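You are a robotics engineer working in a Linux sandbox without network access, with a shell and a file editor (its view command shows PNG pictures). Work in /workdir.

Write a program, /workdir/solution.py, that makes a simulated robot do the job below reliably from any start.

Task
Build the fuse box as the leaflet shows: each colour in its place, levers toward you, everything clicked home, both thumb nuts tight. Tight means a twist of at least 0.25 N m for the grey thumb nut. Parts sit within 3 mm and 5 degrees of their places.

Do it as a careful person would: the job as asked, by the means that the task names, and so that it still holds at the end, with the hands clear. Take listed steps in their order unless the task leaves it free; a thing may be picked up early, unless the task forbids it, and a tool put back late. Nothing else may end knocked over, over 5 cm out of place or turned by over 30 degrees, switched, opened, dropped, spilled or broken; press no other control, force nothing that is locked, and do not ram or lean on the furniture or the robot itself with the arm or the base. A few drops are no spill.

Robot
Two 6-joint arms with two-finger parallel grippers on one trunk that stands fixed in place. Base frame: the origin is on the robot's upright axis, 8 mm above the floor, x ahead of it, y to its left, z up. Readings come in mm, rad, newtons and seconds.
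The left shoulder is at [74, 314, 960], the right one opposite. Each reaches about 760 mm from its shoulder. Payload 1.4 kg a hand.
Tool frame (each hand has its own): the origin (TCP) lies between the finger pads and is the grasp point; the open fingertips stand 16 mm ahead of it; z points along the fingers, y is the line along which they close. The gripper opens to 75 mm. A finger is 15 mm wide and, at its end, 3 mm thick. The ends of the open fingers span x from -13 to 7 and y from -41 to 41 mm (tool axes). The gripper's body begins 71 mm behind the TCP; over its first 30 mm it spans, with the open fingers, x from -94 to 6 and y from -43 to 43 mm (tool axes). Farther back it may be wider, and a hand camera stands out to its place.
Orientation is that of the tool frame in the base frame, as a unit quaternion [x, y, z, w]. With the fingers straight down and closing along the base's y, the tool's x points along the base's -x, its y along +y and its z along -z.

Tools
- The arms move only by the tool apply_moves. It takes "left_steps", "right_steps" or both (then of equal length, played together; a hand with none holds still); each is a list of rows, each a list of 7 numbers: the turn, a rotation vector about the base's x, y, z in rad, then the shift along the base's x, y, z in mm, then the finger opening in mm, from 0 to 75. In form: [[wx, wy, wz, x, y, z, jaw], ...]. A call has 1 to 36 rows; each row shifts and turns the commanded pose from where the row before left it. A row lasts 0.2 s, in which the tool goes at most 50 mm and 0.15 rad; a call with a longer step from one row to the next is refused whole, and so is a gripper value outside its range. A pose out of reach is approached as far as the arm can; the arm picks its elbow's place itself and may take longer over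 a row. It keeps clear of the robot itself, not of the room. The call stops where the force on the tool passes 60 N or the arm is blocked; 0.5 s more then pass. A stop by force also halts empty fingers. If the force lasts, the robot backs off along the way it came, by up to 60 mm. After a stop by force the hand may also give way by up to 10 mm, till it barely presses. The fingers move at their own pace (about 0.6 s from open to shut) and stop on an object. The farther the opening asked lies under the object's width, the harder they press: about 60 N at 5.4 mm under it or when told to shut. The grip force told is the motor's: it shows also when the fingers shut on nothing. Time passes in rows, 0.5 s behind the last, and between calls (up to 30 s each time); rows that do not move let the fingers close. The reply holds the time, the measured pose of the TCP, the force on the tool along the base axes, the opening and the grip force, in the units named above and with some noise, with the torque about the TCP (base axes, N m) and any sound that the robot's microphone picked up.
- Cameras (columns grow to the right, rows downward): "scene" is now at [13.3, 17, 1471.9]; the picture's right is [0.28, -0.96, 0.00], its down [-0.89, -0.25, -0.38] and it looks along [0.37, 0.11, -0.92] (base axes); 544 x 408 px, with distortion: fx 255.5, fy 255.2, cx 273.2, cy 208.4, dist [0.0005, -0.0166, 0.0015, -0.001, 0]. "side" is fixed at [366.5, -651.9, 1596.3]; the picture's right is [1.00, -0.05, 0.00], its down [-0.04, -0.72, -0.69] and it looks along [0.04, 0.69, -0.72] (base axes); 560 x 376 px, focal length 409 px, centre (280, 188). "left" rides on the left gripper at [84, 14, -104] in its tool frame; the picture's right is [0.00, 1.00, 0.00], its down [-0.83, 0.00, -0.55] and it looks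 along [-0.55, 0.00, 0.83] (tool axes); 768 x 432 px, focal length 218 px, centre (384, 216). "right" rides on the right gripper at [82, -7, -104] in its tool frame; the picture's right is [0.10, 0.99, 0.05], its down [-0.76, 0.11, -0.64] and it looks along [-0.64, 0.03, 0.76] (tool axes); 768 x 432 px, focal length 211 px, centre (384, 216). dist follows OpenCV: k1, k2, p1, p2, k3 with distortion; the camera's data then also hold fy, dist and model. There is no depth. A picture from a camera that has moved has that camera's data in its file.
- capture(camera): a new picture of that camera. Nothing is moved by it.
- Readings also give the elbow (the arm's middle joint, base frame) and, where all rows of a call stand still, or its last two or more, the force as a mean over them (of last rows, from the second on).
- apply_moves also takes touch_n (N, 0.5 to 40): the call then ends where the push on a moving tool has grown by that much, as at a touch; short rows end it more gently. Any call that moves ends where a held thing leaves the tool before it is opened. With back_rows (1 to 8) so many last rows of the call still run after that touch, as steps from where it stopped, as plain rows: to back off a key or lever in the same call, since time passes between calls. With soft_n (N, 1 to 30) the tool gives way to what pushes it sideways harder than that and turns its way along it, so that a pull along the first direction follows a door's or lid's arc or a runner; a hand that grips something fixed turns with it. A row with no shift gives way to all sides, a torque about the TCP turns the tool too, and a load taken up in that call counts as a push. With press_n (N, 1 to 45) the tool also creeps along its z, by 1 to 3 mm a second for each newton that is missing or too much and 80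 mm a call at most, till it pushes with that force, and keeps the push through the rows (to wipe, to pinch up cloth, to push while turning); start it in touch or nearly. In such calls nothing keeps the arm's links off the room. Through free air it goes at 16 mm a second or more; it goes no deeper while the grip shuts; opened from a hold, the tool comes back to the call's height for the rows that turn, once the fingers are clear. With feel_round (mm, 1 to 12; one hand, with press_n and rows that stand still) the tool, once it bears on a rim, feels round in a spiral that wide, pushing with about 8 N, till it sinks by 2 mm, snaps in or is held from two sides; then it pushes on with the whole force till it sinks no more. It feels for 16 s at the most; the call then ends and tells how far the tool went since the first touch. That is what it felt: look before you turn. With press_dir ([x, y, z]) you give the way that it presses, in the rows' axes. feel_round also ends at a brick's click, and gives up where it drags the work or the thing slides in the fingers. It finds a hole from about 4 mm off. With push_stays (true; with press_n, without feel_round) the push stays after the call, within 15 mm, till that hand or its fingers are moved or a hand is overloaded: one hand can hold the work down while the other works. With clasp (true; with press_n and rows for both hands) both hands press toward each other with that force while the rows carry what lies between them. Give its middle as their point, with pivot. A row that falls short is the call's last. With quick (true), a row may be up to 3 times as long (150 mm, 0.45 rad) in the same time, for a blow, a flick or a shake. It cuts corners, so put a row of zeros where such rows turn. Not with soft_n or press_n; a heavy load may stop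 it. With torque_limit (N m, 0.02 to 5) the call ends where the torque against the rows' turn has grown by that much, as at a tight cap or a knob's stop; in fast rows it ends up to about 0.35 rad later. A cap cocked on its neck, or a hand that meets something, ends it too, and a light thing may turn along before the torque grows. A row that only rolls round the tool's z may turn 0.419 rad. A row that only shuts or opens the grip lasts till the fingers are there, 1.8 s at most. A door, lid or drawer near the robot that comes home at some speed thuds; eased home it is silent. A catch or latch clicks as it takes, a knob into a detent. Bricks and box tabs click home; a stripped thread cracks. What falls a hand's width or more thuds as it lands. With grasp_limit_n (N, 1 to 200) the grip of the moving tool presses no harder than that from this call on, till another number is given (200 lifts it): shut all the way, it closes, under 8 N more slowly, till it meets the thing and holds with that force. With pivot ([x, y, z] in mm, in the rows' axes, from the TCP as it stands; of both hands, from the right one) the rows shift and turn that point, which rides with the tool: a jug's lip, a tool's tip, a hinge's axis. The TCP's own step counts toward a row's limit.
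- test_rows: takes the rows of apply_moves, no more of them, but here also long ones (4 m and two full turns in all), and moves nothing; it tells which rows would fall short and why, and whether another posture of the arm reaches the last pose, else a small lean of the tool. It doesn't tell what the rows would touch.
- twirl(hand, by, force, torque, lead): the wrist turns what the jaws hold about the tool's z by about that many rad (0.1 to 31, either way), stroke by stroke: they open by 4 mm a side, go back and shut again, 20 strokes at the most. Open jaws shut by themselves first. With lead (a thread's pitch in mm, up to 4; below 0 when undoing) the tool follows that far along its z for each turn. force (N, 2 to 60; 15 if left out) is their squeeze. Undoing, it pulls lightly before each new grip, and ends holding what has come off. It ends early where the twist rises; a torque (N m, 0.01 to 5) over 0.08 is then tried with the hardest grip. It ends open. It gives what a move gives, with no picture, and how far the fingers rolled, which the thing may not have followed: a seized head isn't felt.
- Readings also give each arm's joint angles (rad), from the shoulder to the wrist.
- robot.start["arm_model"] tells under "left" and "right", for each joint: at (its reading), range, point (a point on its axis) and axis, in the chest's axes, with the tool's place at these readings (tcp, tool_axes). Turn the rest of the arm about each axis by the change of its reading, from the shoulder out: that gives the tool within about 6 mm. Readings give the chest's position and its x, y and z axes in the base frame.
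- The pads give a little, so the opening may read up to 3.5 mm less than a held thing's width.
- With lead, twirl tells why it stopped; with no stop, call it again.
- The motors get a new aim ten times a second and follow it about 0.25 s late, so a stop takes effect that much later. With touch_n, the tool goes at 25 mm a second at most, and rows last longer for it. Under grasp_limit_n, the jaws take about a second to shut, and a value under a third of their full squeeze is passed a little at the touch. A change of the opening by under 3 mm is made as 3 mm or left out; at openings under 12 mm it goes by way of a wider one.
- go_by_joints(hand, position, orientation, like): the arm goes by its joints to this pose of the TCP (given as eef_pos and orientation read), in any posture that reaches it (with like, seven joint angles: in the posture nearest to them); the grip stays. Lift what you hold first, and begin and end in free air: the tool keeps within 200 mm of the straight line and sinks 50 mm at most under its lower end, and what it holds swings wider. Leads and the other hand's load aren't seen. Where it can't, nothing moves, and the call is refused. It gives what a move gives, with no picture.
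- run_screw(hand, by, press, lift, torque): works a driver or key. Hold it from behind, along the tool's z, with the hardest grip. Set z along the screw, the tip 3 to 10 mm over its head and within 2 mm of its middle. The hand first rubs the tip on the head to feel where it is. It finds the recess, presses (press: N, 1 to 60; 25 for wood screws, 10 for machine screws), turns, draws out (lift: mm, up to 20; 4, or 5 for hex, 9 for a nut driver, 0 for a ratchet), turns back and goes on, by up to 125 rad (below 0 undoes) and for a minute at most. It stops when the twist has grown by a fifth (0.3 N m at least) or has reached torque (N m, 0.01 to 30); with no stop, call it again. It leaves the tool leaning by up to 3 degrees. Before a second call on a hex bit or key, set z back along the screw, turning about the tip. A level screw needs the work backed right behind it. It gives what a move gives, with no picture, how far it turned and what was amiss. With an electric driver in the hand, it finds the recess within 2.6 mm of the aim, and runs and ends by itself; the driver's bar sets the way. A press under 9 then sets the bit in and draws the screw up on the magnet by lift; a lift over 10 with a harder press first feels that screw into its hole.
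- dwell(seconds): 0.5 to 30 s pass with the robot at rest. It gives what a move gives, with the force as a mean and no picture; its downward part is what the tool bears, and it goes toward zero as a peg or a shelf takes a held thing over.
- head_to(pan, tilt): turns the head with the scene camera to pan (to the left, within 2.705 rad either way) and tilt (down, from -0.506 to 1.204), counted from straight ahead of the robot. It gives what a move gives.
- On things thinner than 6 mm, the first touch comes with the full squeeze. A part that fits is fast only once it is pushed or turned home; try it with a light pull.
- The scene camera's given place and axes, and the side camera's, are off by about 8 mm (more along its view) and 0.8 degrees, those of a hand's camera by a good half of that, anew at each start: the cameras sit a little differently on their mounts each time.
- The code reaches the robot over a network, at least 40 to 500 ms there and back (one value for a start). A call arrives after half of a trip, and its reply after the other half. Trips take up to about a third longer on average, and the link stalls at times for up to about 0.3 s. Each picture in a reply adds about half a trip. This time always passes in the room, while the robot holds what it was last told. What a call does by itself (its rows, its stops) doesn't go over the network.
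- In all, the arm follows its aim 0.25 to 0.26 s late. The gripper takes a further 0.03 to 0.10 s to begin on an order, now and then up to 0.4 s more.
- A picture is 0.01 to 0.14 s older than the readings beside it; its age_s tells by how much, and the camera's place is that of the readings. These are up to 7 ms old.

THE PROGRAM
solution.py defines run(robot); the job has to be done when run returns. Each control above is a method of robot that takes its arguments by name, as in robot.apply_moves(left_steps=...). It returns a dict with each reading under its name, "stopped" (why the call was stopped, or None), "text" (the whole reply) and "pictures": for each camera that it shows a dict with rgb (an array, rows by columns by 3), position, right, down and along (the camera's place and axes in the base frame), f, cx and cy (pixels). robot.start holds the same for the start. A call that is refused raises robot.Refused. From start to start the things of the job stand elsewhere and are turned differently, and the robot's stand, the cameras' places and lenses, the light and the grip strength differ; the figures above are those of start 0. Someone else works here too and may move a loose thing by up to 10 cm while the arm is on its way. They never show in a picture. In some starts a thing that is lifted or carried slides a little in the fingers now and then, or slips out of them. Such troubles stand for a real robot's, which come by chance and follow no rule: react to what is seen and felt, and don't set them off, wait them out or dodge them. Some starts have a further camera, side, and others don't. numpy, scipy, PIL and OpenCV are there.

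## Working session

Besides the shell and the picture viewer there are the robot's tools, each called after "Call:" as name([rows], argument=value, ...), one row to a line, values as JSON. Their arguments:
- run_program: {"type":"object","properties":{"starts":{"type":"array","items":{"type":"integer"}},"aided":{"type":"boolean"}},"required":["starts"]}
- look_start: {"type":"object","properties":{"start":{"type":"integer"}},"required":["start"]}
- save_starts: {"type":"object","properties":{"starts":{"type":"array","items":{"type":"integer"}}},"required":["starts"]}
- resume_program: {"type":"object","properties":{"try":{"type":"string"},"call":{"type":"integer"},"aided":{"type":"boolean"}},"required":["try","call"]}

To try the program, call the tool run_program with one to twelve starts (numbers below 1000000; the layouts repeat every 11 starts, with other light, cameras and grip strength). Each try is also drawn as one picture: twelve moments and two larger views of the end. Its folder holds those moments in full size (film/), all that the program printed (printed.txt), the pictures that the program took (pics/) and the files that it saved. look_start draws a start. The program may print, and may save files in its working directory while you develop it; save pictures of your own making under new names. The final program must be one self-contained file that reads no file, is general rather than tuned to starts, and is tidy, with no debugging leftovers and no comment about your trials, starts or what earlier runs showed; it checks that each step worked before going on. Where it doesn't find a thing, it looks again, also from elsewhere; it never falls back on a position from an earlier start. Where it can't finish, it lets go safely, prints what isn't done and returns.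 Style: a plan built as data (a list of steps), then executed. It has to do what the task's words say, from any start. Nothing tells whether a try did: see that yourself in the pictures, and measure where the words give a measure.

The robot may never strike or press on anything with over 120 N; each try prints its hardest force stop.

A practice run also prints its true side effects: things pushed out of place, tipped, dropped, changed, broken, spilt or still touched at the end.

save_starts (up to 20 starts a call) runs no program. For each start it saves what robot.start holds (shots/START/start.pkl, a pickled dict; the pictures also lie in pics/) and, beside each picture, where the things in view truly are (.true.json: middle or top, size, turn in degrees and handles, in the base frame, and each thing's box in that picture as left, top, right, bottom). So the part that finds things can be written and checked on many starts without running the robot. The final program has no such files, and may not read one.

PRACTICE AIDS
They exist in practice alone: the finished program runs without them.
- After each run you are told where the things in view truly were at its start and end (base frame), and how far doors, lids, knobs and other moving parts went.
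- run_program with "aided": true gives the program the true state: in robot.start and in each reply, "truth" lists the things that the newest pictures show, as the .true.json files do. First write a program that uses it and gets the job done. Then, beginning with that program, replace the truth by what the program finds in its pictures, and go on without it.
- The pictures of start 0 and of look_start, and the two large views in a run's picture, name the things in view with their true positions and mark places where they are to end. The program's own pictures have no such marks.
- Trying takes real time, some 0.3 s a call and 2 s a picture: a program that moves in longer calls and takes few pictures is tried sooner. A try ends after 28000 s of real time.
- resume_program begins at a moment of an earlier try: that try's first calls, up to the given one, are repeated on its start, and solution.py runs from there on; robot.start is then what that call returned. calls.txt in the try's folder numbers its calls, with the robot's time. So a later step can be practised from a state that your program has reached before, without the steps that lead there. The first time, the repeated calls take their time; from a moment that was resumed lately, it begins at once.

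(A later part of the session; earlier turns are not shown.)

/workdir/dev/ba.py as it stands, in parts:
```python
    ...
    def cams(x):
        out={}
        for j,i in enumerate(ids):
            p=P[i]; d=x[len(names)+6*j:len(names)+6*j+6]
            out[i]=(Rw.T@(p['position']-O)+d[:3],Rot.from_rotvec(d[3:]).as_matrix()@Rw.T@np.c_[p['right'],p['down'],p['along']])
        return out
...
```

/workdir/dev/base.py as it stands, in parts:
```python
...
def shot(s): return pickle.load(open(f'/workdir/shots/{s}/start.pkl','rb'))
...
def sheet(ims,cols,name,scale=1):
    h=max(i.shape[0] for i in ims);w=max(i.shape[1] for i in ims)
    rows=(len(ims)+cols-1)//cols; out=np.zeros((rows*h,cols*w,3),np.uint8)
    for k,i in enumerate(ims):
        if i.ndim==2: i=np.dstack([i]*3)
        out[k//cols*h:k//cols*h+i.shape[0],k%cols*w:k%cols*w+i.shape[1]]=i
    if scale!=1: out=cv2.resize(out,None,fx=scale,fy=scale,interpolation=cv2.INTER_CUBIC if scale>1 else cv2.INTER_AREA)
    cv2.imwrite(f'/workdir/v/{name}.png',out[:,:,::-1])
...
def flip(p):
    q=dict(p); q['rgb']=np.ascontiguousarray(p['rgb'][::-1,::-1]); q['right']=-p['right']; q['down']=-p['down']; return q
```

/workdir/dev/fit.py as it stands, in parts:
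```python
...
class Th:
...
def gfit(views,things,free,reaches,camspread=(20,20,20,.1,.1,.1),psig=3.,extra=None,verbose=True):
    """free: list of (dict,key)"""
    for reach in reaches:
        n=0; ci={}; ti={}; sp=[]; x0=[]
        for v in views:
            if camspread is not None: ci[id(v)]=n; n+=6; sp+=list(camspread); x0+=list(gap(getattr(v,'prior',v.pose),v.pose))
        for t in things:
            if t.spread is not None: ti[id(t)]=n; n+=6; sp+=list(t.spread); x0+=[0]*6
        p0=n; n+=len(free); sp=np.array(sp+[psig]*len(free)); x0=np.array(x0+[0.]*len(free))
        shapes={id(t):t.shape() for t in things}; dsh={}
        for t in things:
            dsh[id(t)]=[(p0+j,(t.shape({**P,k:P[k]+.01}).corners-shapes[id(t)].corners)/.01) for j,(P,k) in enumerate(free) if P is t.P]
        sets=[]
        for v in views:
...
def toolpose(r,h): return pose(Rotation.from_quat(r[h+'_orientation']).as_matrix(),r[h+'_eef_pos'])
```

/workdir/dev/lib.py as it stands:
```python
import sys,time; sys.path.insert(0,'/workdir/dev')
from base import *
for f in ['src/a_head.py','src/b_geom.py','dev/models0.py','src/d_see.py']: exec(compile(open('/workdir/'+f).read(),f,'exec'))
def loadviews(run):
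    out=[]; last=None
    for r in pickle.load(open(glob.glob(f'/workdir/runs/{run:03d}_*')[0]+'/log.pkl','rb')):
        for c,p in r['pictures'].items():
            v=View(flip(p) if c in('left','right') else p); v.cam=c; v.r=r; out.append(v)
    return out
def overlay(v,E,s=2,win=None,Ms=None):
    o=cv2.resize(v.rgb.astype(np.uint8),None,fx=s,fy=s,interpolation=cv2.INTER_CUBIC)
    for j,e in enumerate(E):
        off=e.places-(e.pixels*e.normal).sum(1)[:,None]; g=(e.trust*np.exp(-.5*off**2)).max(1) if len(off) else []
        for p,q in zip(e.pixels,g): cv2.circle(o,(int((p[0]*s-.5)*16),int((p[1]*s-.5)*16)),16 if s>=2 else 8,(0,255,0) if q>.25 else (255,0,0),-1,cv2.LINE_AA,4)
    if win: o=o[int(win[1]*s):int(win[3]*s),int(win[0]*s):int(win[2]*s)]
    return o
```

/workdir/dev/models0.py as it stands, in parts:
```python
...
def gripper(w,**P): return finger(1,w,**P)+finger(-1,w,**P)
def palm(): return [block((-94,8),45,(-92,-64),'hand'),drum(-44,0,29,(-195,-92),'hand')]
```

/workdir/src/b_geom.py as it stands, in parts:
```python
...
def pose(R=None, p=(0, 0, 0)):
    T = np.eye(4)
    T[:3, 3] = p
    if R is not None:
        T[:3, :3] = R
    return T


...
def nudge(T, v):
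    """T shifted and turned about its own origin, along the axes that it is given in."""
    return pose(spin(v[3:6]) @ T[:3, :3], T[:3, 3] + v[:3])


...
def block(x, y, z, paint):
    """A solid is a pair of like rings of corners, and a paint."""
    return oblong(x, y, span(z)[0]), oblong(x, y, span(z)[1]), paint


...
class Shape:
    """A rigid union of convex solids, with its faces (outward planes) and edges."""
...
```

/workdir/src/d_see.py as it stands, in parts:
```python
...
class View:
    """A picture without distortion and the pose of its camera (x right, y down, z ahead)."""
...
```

View /workdir/v/a.png

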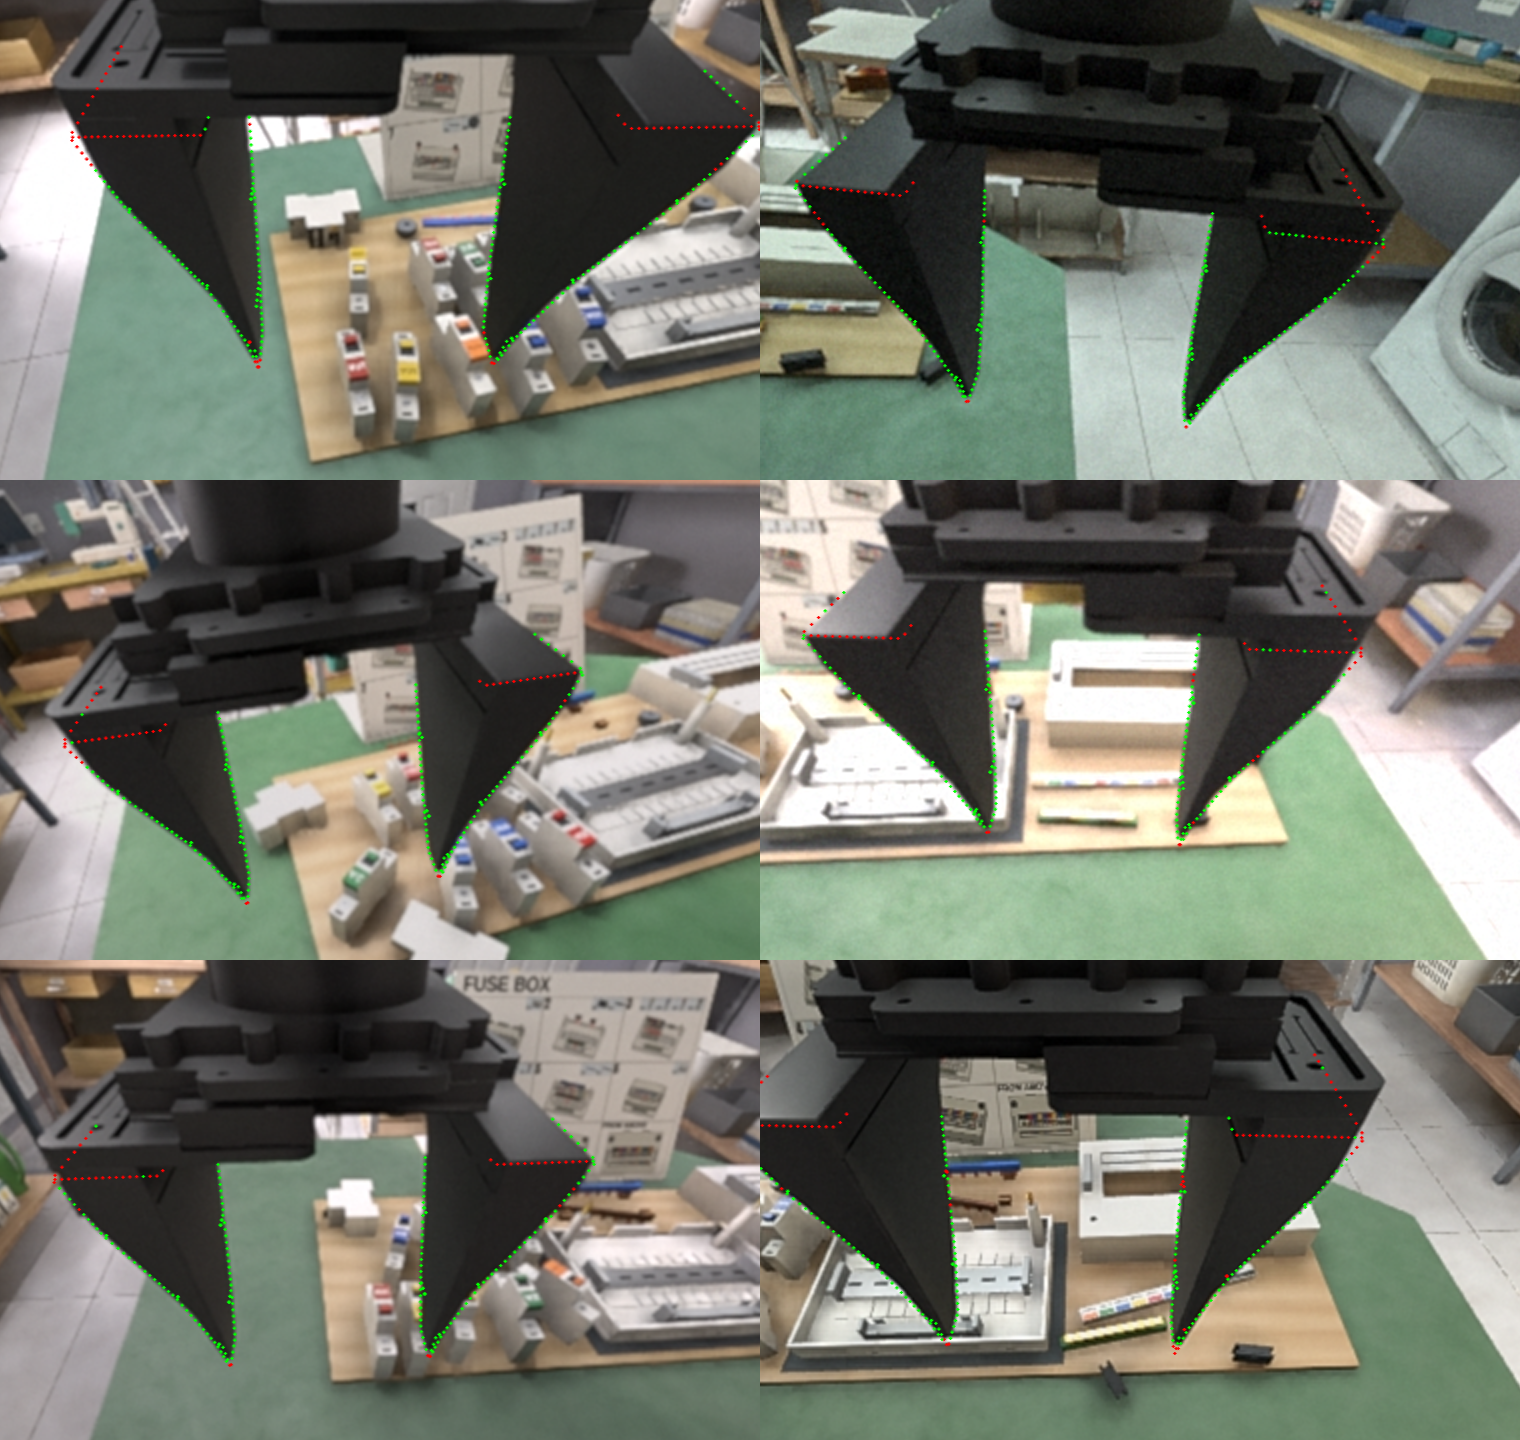

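```bash
cd /workdir; python3 - <<'EOF'
s=open('dev/fit.py').read()
s=s.replace("""            if camspread is not None: ci""","""            if getattr(v,'same',None) is not None: ci[id(v)]=ci[id(v.same)]
            elif camspread is not None: ci""")
open('dev/fit.py','w').write(s)
EOF
cat > /tmp/a.py <<'EOF'
exec(open('/workdir/dev/fit.py').read())
V=[];ths=[]
W=loadviews(6); d=shot(0); J=[]
for k,h in enumerate(('right','left')):
    m=inv(toolpose(d,h))@View(flip(d['pictures'][h])).told
    for j,w in enumerate((74.9,50,24.8)):
        v=W[31+2*j+k]; v.pose=v.prior=m; v.same=W[31+k] if j else None; J.append(v); ths.append(Th(gripper,FINGER,np.eye(4),args=(w,),only=[v]))
for f in sorted(glob.glob('shots/*'))[1:]:
    d=shot(int(f[6:]))
    for h in('left','right'):
        v=View(flip(d['pictures'][h])); v.pose=v.prior=inv(toolpose(d,h))@v.told; v.h=h; V.append(v)
ths.append(Th(gripper,FINGER,np.eye(4),args=(74.9,),only=V))
ex=lambda v:[(Shape([block((-94,8),80,(-92,-58),'hand')]),np.eye(4))]
cs=(3,3,3,.005,.005,.005)
FINGER.update(xl1=-17,xl2=-33,xl3=-47,yo1=4.5,yo2=10,yo3=19,yi=0)
gfit(J+V,ths,[],[12,6],cs,extra=ex)
fr=[(FINGER,k) for k in FINGER if k not in('z4','zt','xl4','yo4','xh','yi0')]
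for it in range(3): gfit(J+V,ths,fr,[4,3],cs,extra=ex)
A=np.array([gap(v.prior,v.pose) for v in V]); A[:,3:]/=DEG; print(A.mean(0),A.std(0),abs(A).max(0))
for v in J[::3]: print(gap(v.prior,v.pose))
sheet([overlay(v,v.E,3,(300,130,510,270)) for v in J],3,'a')
EOF
python3 /tmp/a.py
cat > /tmp/b.py <<'EOF'
exec(open('/workdir/dev/fit.py').read())
V6=loadviews(6);V4=loadviews(4); C=pickle.load(open('/tmp/cams.pkl','rb'))
K=pose(Rot.from_euler('z',-78.5,degrees=True).as_matrix(),[466,180,741])
V=V6[:14]+V4[10:17]
BOX.update(MW=138,MD=102,py=56,px=108.4)
G=Shape(gripper(74.9,**FINGER)+palm()); d=shot(0); m=inv(toolpose(d,'left'))@View(flip(d['pictures']['left'])).told
ex=lambda v:[(G,v.pose@inv(m))]
ths=[Th(box,BOX,np.eye(4)),Th(board,BOARD,np.eye(4),use=False),Th(table,{},np.eye(4),use=False)]
for v in V:
    v.pose=nudge(inv(K)@v.told,np.array([0,-6,-7,3.4*DEG,-2*DEG,0]))
    best=[]; p0=v.pose
    for a in(-1,0,1):
      for b in(-1,0,1):
        v.pose=nudge(p0,np.array([0,0,0,a*1.5*DEG,b*1.5*DEG,0])); gfit([v],ths,[],[8,4],extra=ex,verbose=False); best.append((v.E[0].w.sum(),v.pose))
    v.pose=max(best,key=lambda b:b[0])[1]; g=gap(inv(K)@v.told,v.pose); print(round(max(b[0] for b in best)),g[:3],g[3:]/DEG)
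fr=[(BOX,k) for k in BOX if k not in('W','F','MZ')]
for it in range(2): gfit(V,ths,fr,[8,4,3],extra=ex)
pickle.dump(([v.pose for v in V],BOX),open('/tmp/boxfit.pkl','wb'))
sheet([overlay(v,v.E,1.5,(100,130,720,432)) for v in (V[1],V[5],V[10],V[17])],2,'b')
EOF
python3 /tmp/b.py
```

```text
support 0.579 rms 0.659 
support 0.551 rms 0.474 xh3=9.71 xl0=-1.02(±0.3) xl1=-16.91 xl2=-32.85 xl3=-47.33(±1.1) yo0=2.12 yo1=3.35 yo2=9.09 yo3=18.25 yi=0.03
support 0.541 rms 0.48 xh3=8.32 xl0=-2.79(±0.3) xl1=-18.89 xl2=-34.42 xl3=-49.22(±1.4) yo0=0.97 yo1=2.34 yo2=8.30 yo3=18.01 yi=-0.11
support 0.588 rms 0.478 xh3=7.81 xl0=-3.95(±0.3) xl1=-19.58 xl2=-35.08 xl3=-50.54(±1.6) yo0=0.44 yo1=1.96 yo2=7.98 yo3=17.89 yi=-0.15
[-1.908 -0.107 -0.507  0.027 -0.071 -0.018] [3.322 2.898 3.935 0.269 0.164 0.16 ] [ 8.899  7.463 11.422  0.795  0.425  0.484]
[ 0.69   0.94  -7.408 -0.005  0.002  0.01 ]
[-1.79  -0.753 -1.735 -0.017 -0.001 -0.011]
728 [-0.952 -4.163 -8.889] [ 3.968 -0.848  0.022]
862 [-0.032 -5.495 -9.013] [ 3.887 -0.959  0.211]
736 [  1.442  -3.805 -10.102] [ 4.172 -0.371  0.183]
832 [ 0.527 -7.163 -8.941] [ 3.765 -1.277  0.108]
797 [-0.311 -4.444 -8.912] [ 3.895 -0.762  0.183]
956 [ 1.212 -4.022 -5.666] [ 3.606 -2.033  0.205]
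660 [ 2.844 -4.805 -5.534] [ 3.826 -1.711  0.281]
185 [  2.669  -9.764 -10.333] [ 7.34  -2.358 -0.481]
704 [  2.141  -5.165 -10.421] [ 3.91  -0.823 -0.054]
694 [-0.862 -4.17  -4.492] [ 3.168 -2.288  0.313]
624 [ 0.992 -7.111 -5.386] [ 3.053 -2.729  0.02 ]
640 [-1.654 -5.992 -5.397] [ 3.365 -2.744  0.367]
714 [ 0.637 -6.478 -9.16 ] [ 4.04  -0.829  0.058]
721 [ 3.296 -5.331 -5.352] [ 3.653  0.057 -0.063]
549 [ 1.219 -6.186 -8.27 ] [ 4.017 -1.346  0.075]
716 [-0.683 -5.096 -8.701] [ 3.828 -1.041  0.205]
621 [ -0.908  -7.228 -11.073] [ 4.296 -0.766 -0.265]
580 [-0.062 -2.988 -4.119] [ 3.849 -1.988  0.127]
504 [ 0.986 -8.081 -5.472] [ 3.945 -0.638  0.113]
349 [-0.229 -9.102 -6.664] [4.796 0.714 0.974]
236 [ 9.428  3.454 -4.031] [ 3.417  1.08  -0.094]
support 0.481 rms 0.44 D=82.40 H=21.92 t=3.85 m=29.54 m2=57.98 L=96.66 L2=104.14 rw=16.97 r=10.89 sp=29.14 sl=7.55 sw=2.69 p=17.60 t0=24.80 t1=41.40 tw=0.93 sy=18.77 sz=25.42 E=53.94 E2=58.63 ey=-61.02 ew=7.36 ez=25.35 bw=5.78 bz=15.87 c1=38.91 c2=48.39 cw=6.47 cw2=9.06 cz=21.55 px=108.19 py=55.93 pr=6.83 pz=62.35 sr=2.44 stz=78.19 MW=139.19 MD=95.03 my=-1.44
support 0.481 rms 0.437 D=82.40 H=21.91 t=3.85 m=29.56 m2=57.98 L=96.66 L2=104.14 rw=16.94 r=10.89 sp=29.14 sl=7.55 sw=2.69 p=17.60 t0=24.79 t1=41.42 tw=1.02 sy=18.77 sz=25.42 E=53.94 E2=58.64 ey=-61.02 ew=7.36 ez=25.35 bw=5.78 bz=15.86 c1=38.92 c2=48.38 cw=6.47 cw2=9.06 cz=21.54 px=108.19 py=55.94 pr=6.84 pz=62.35 sr=2.45 stz=78.18 MW=139.19 MD=95.01 my=-1.45
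```

View /workdir/v/b.png

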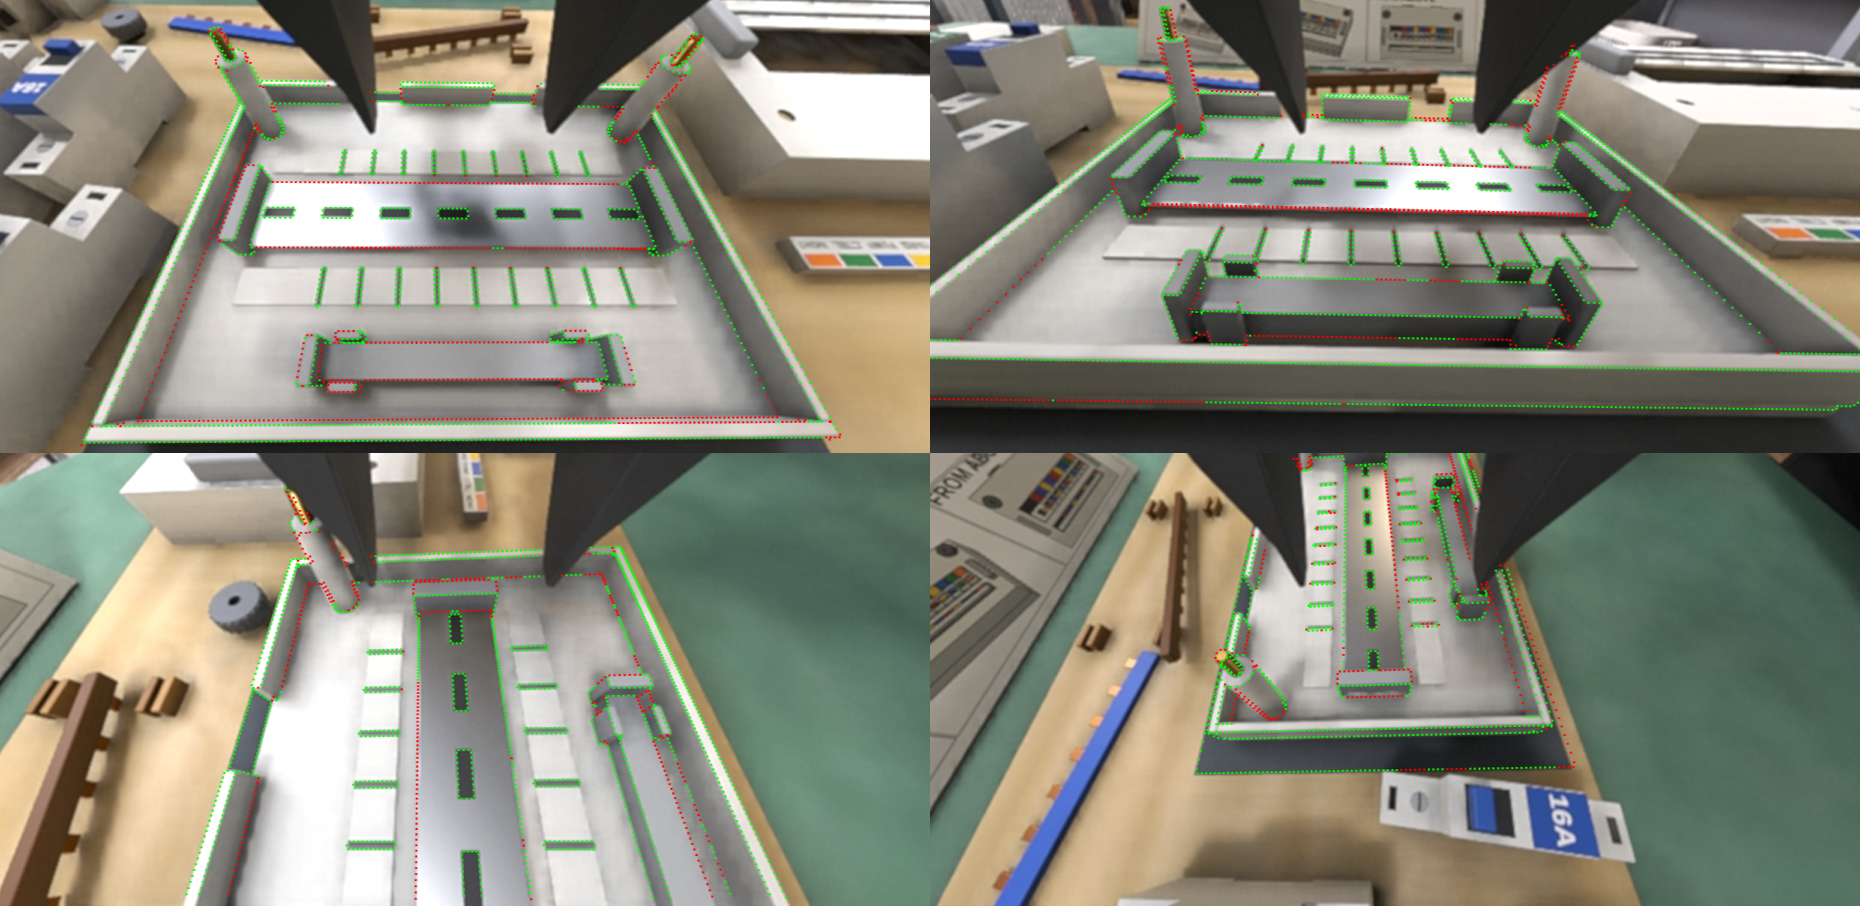

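```bash
cd /workdir && ls -la . dev src runs v | head -150 && cat src/a_head.py src/b_geom.py
```

```text
.:
total 40
drwxr-xr-x  9 agent agent 4096 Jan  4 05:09 .
drwxr-xr-x 22 root  root  4096 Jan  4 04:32 ..
drwxr-xr-x  2 agent agent 4096 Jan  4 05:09 dev
drwxr-xr-x  2 agent agent 4096 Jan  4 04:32 pics
drwxr-xr-x  7 agent agent 4096 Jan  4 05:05 runs
drwxr-xr-x 29 agent agent 4096 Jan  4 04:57 shots
-rw-r--r--  1 agent agent 3402 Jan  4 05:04 solution.py
drwxr-xr-x  2 agent agent 4096 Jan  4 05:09 src
drwxr-xr-x  3 agent agent 4096 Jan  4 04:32 start0
drwxr-xr-x  2 agent agent 4096 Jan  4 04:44 v

dev:
total 40
drwxr-xr-x 2 agent agent 4096 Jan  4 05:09 .
drwxr-xr-x 9 agent agent 4096 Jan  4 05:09 ..
-rw-r--r-- 1 agent agent 4786 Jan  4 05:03 ba.py
-rw-r--r-- 1 agent agent 2462 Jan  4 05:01 base.py
-rw-r--r-- 1 agent agent 3355 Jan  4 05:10 fit.py
-rw-r--r-- 1 agent agent 1014 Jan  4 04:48 kin.py
-rw-r--r-- 1 agent agent  994 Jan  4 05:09 lib.py
-rw-r--r-- 1 agent agent 2333 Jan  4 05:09 models0.py
-rw-r--r-- 1 agent agent 1699 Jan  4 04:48 simple.py

runs:
total 28
drwxr-xr-x 7 agent agent 4096 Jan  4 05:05 .
drwxr-xr-x 9 agent agent 4096 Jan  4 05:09 ..
drwxr-xr-x 3 agent agent 4096 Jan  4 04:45 002_start1
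drwxr-xr-x 4 agent agent 4096 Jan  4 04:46 003_start0
drwxr-xr-x 4 agent agent 4096 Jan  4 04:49 004_start0
drwxr-xr-x 4 agent agent 4096 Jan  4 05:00 006_start0
drwxr-xr-x 4 agent agent 4096 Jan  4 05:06 007_start0

src:
total 32
drwxr-xr-x 2 agent agent  4096 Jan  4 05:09 .
drwxr-xr-x 9 agent agent  4096 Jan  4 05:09 ..
-rw-r--r-- 1 agent agent   665 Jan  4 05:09 a_head.py
-rw-r--r-- 1 agent agent  4357 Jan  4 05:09 b_geom.py
-rw-r--r-- 1 agent agent 11612 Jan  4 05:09 d_see.py

v:
total 6960
drwxr-xr-x 2 agent agent    4096 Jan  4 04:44 .
drwxr-xr-x 9 agent agent    4096 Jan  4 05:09 ..
-rw-r--r-- 1 agent agent 1767566 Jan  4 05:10 a.png
-rw-r--r-- 1 agent agent 2160718 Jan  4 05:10 b.png
-rw-r--r-- 1 agent agent 3182934 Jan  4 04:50 c.png
"""Builds the fuse box shown on the leaflet with a two-armed robot.

Every thing is known as a solid model.  Models are drawn as a camera would see them and fitted
to the edges in its pictures, which gives the things' poses and corrects the arms' own readings.
The job is a list of steps (PLAN).  For each step a route of grasps is searched that brings the
part from where it lies to its place; the route is carried out by sight and touch, and checked.

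Lengths are in mm.  A pose is a 4 x 4 matrix in the robot's base frame.
"""
import itertools
from dataclasses import dataclass, field

import cv2
import numpy as np
from scipy.spatial.transform import Rotation


# --------------------------------------------------------------------------------------------
# Poses and solids
# --------------------------------------------------------------------------------------------

UP = np.array([0.0, 0.0, 1.0])
DEG = np.pi / 180


def unit(v):
    return v / np.maximum(np.linalg.norm(v, axis=-1, keepdims=True), 1e-12)


def pose(R=None, p=(0, 0, 0)):
    T = np.eye(4)
    T[:3, 3] = p
    if R is not None:
        T[:3, :3] = R
    return T


def shift(x, y=None, z=None):
    return pose(p=x if y is None else (x, y, z))


def spin(vector):
    return cv2.Rodrigues(np.asarray(vector, float))[0]


def turn(axis, degrees):
    return pose(spin(np.eye(3)['xyz'.index(axis)] * degrees * DEG))


def twist(v):
    """The pose of a shift (first three numbers) and a rotation vector (last three)."""
    return pose(spin(v[3:6]), v[:3])


def rotvec(R):
    return Rotation.from_matrix(R[:3, :3]).as_rotvec()


def inv(T):
    return pose(T[:3, :3].T, -T[:3, :3].T @ T[:3, 3])


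def apply(T, points):
    return np.asarray(points, float) @ T[:3, :3].T + T[:3, 3]


def nudge(T, v):
    """T shifted and turned about its own origin, along the axes that it is given in."""
    return pose(spin(v[3:6]) @ T[:3, :3], T[:3, 3] + v[:3])


def gap(A, B):
    """The nudge that takes A to B."""
    return np.r_[B[:3, 3] - A[:3, 3], rotvec(B[:3, :3] @ A[:3, :3].T)]


def apart(A, B):
    """Distance in mm and angle in degrees between two poses."""
    v = gap(A, B)
    return np.linalg.norm(v[:3]), np.linalg.norm(v[3:]) / DEG


def span(a):
    """A range, given as a pair or as its half width."""
    return (-a, a) if np.isscalar(a) else (min(a), max(a))


def oblong(x, y, z):
    (x0, x1), (y0, y1) = span(x), span(y)
    return np.array([[x0, y0, z], [x1, y0, z], [x1, y1, z], [x0, y1, z]], float)


def block(x, y, z, paint):
    """A solid is a pair of like rings of corners, and a paint."""
    return oblong(x, y, span(z)[0]), oblong(x, y, span(z)[1]), paint


def decal(x, y, z, paint):
    return block(x, y, (z, z + 0.06), paint)


def drum(x, y, radius, z, paint, sides=16):
    a = np.arange(sides) * 2 * np.pi / sides
    radius *= 2 / (1 + np.cos(np.pi / sides))
    ring = np.c_[x + radius * np.cos(a), y + radius * np.sin(a), np.zeros(sides)]
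    return ring + z[0] * UP, ring + z[1] * UP, paint


def moved(T, solids):
    return [(apply(T, a), apply(T, b), paint) for a, b, paint in solids]


class Shape:
    """A rigid union of convex solids, with its faces (outward planes) and edges."""

    def __init__(self, solids, scale=1.0):
        self.solids = [(a * scale, b * scale, paint) for a, b, paint in solids]
        corners, planes, edges, self.paints = [], [], [], []
        self.first_corner, self.first_face = [0], [0]
        for low, high, paint in self.solids:
            n, c, f = len(low), self.first_corner[-1], self.first_face[-1]
            i, j = np.arange(n), (np.arange(n) + 1) % n
            cap = np.cross(low[1] - low[0], low[2] - low[1])
            normal = unit(np.vstack([np.cross(low[j] - low, high - low), cap, cap]))
            on = np.vstack([low, low[0], high[0]])
            middle = (low + high).mean(0) / 2
            normal *= np.sign(((on - middle) * normal).sum(1))[:, None]
            planes.append(np.c_[normal, -(normal * on).sum(1)])
            corners += [low, high]
            edges += [np.c_[c + i, c + j, f + i, np.full(n, f + n)],
                      np.c_[c + n + i, c + n + j, f + i, np.full(n, f + n + 1)],
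                      np.c_[c + j, c + n + j, f + i, f + j]]
            self.paints += [paint] * (n + 2)
            self.first_corner.append(c + 2 * n)
            self.first_face.append(f + n + 2)
        self.corners, self.planes, self.edges = np.vstack(corners), np.vstack(planes), np.vstack(edges)
        self.colours = np.array([PAINTS[paint] for paint in self.paints], np.float32)
        self.low, self.high = self.corners.min(0), self.corners.max(0)
        self.middle = (self.low + self.high) / 2
        self.radius = np.linalg.norm(self.high - self.middle)
        lows = np.minimum.reduceat(self.corners, self.first_corner[:-1])
        highs = np.maximum.reduceat(self.corners, self.first_corner[:-1])
        thick = (highs - lows).min(1) > 0.5
        self.boxes = ((lows + highs)[thick] / 2, (highs - lows)[thick] / 2)
```

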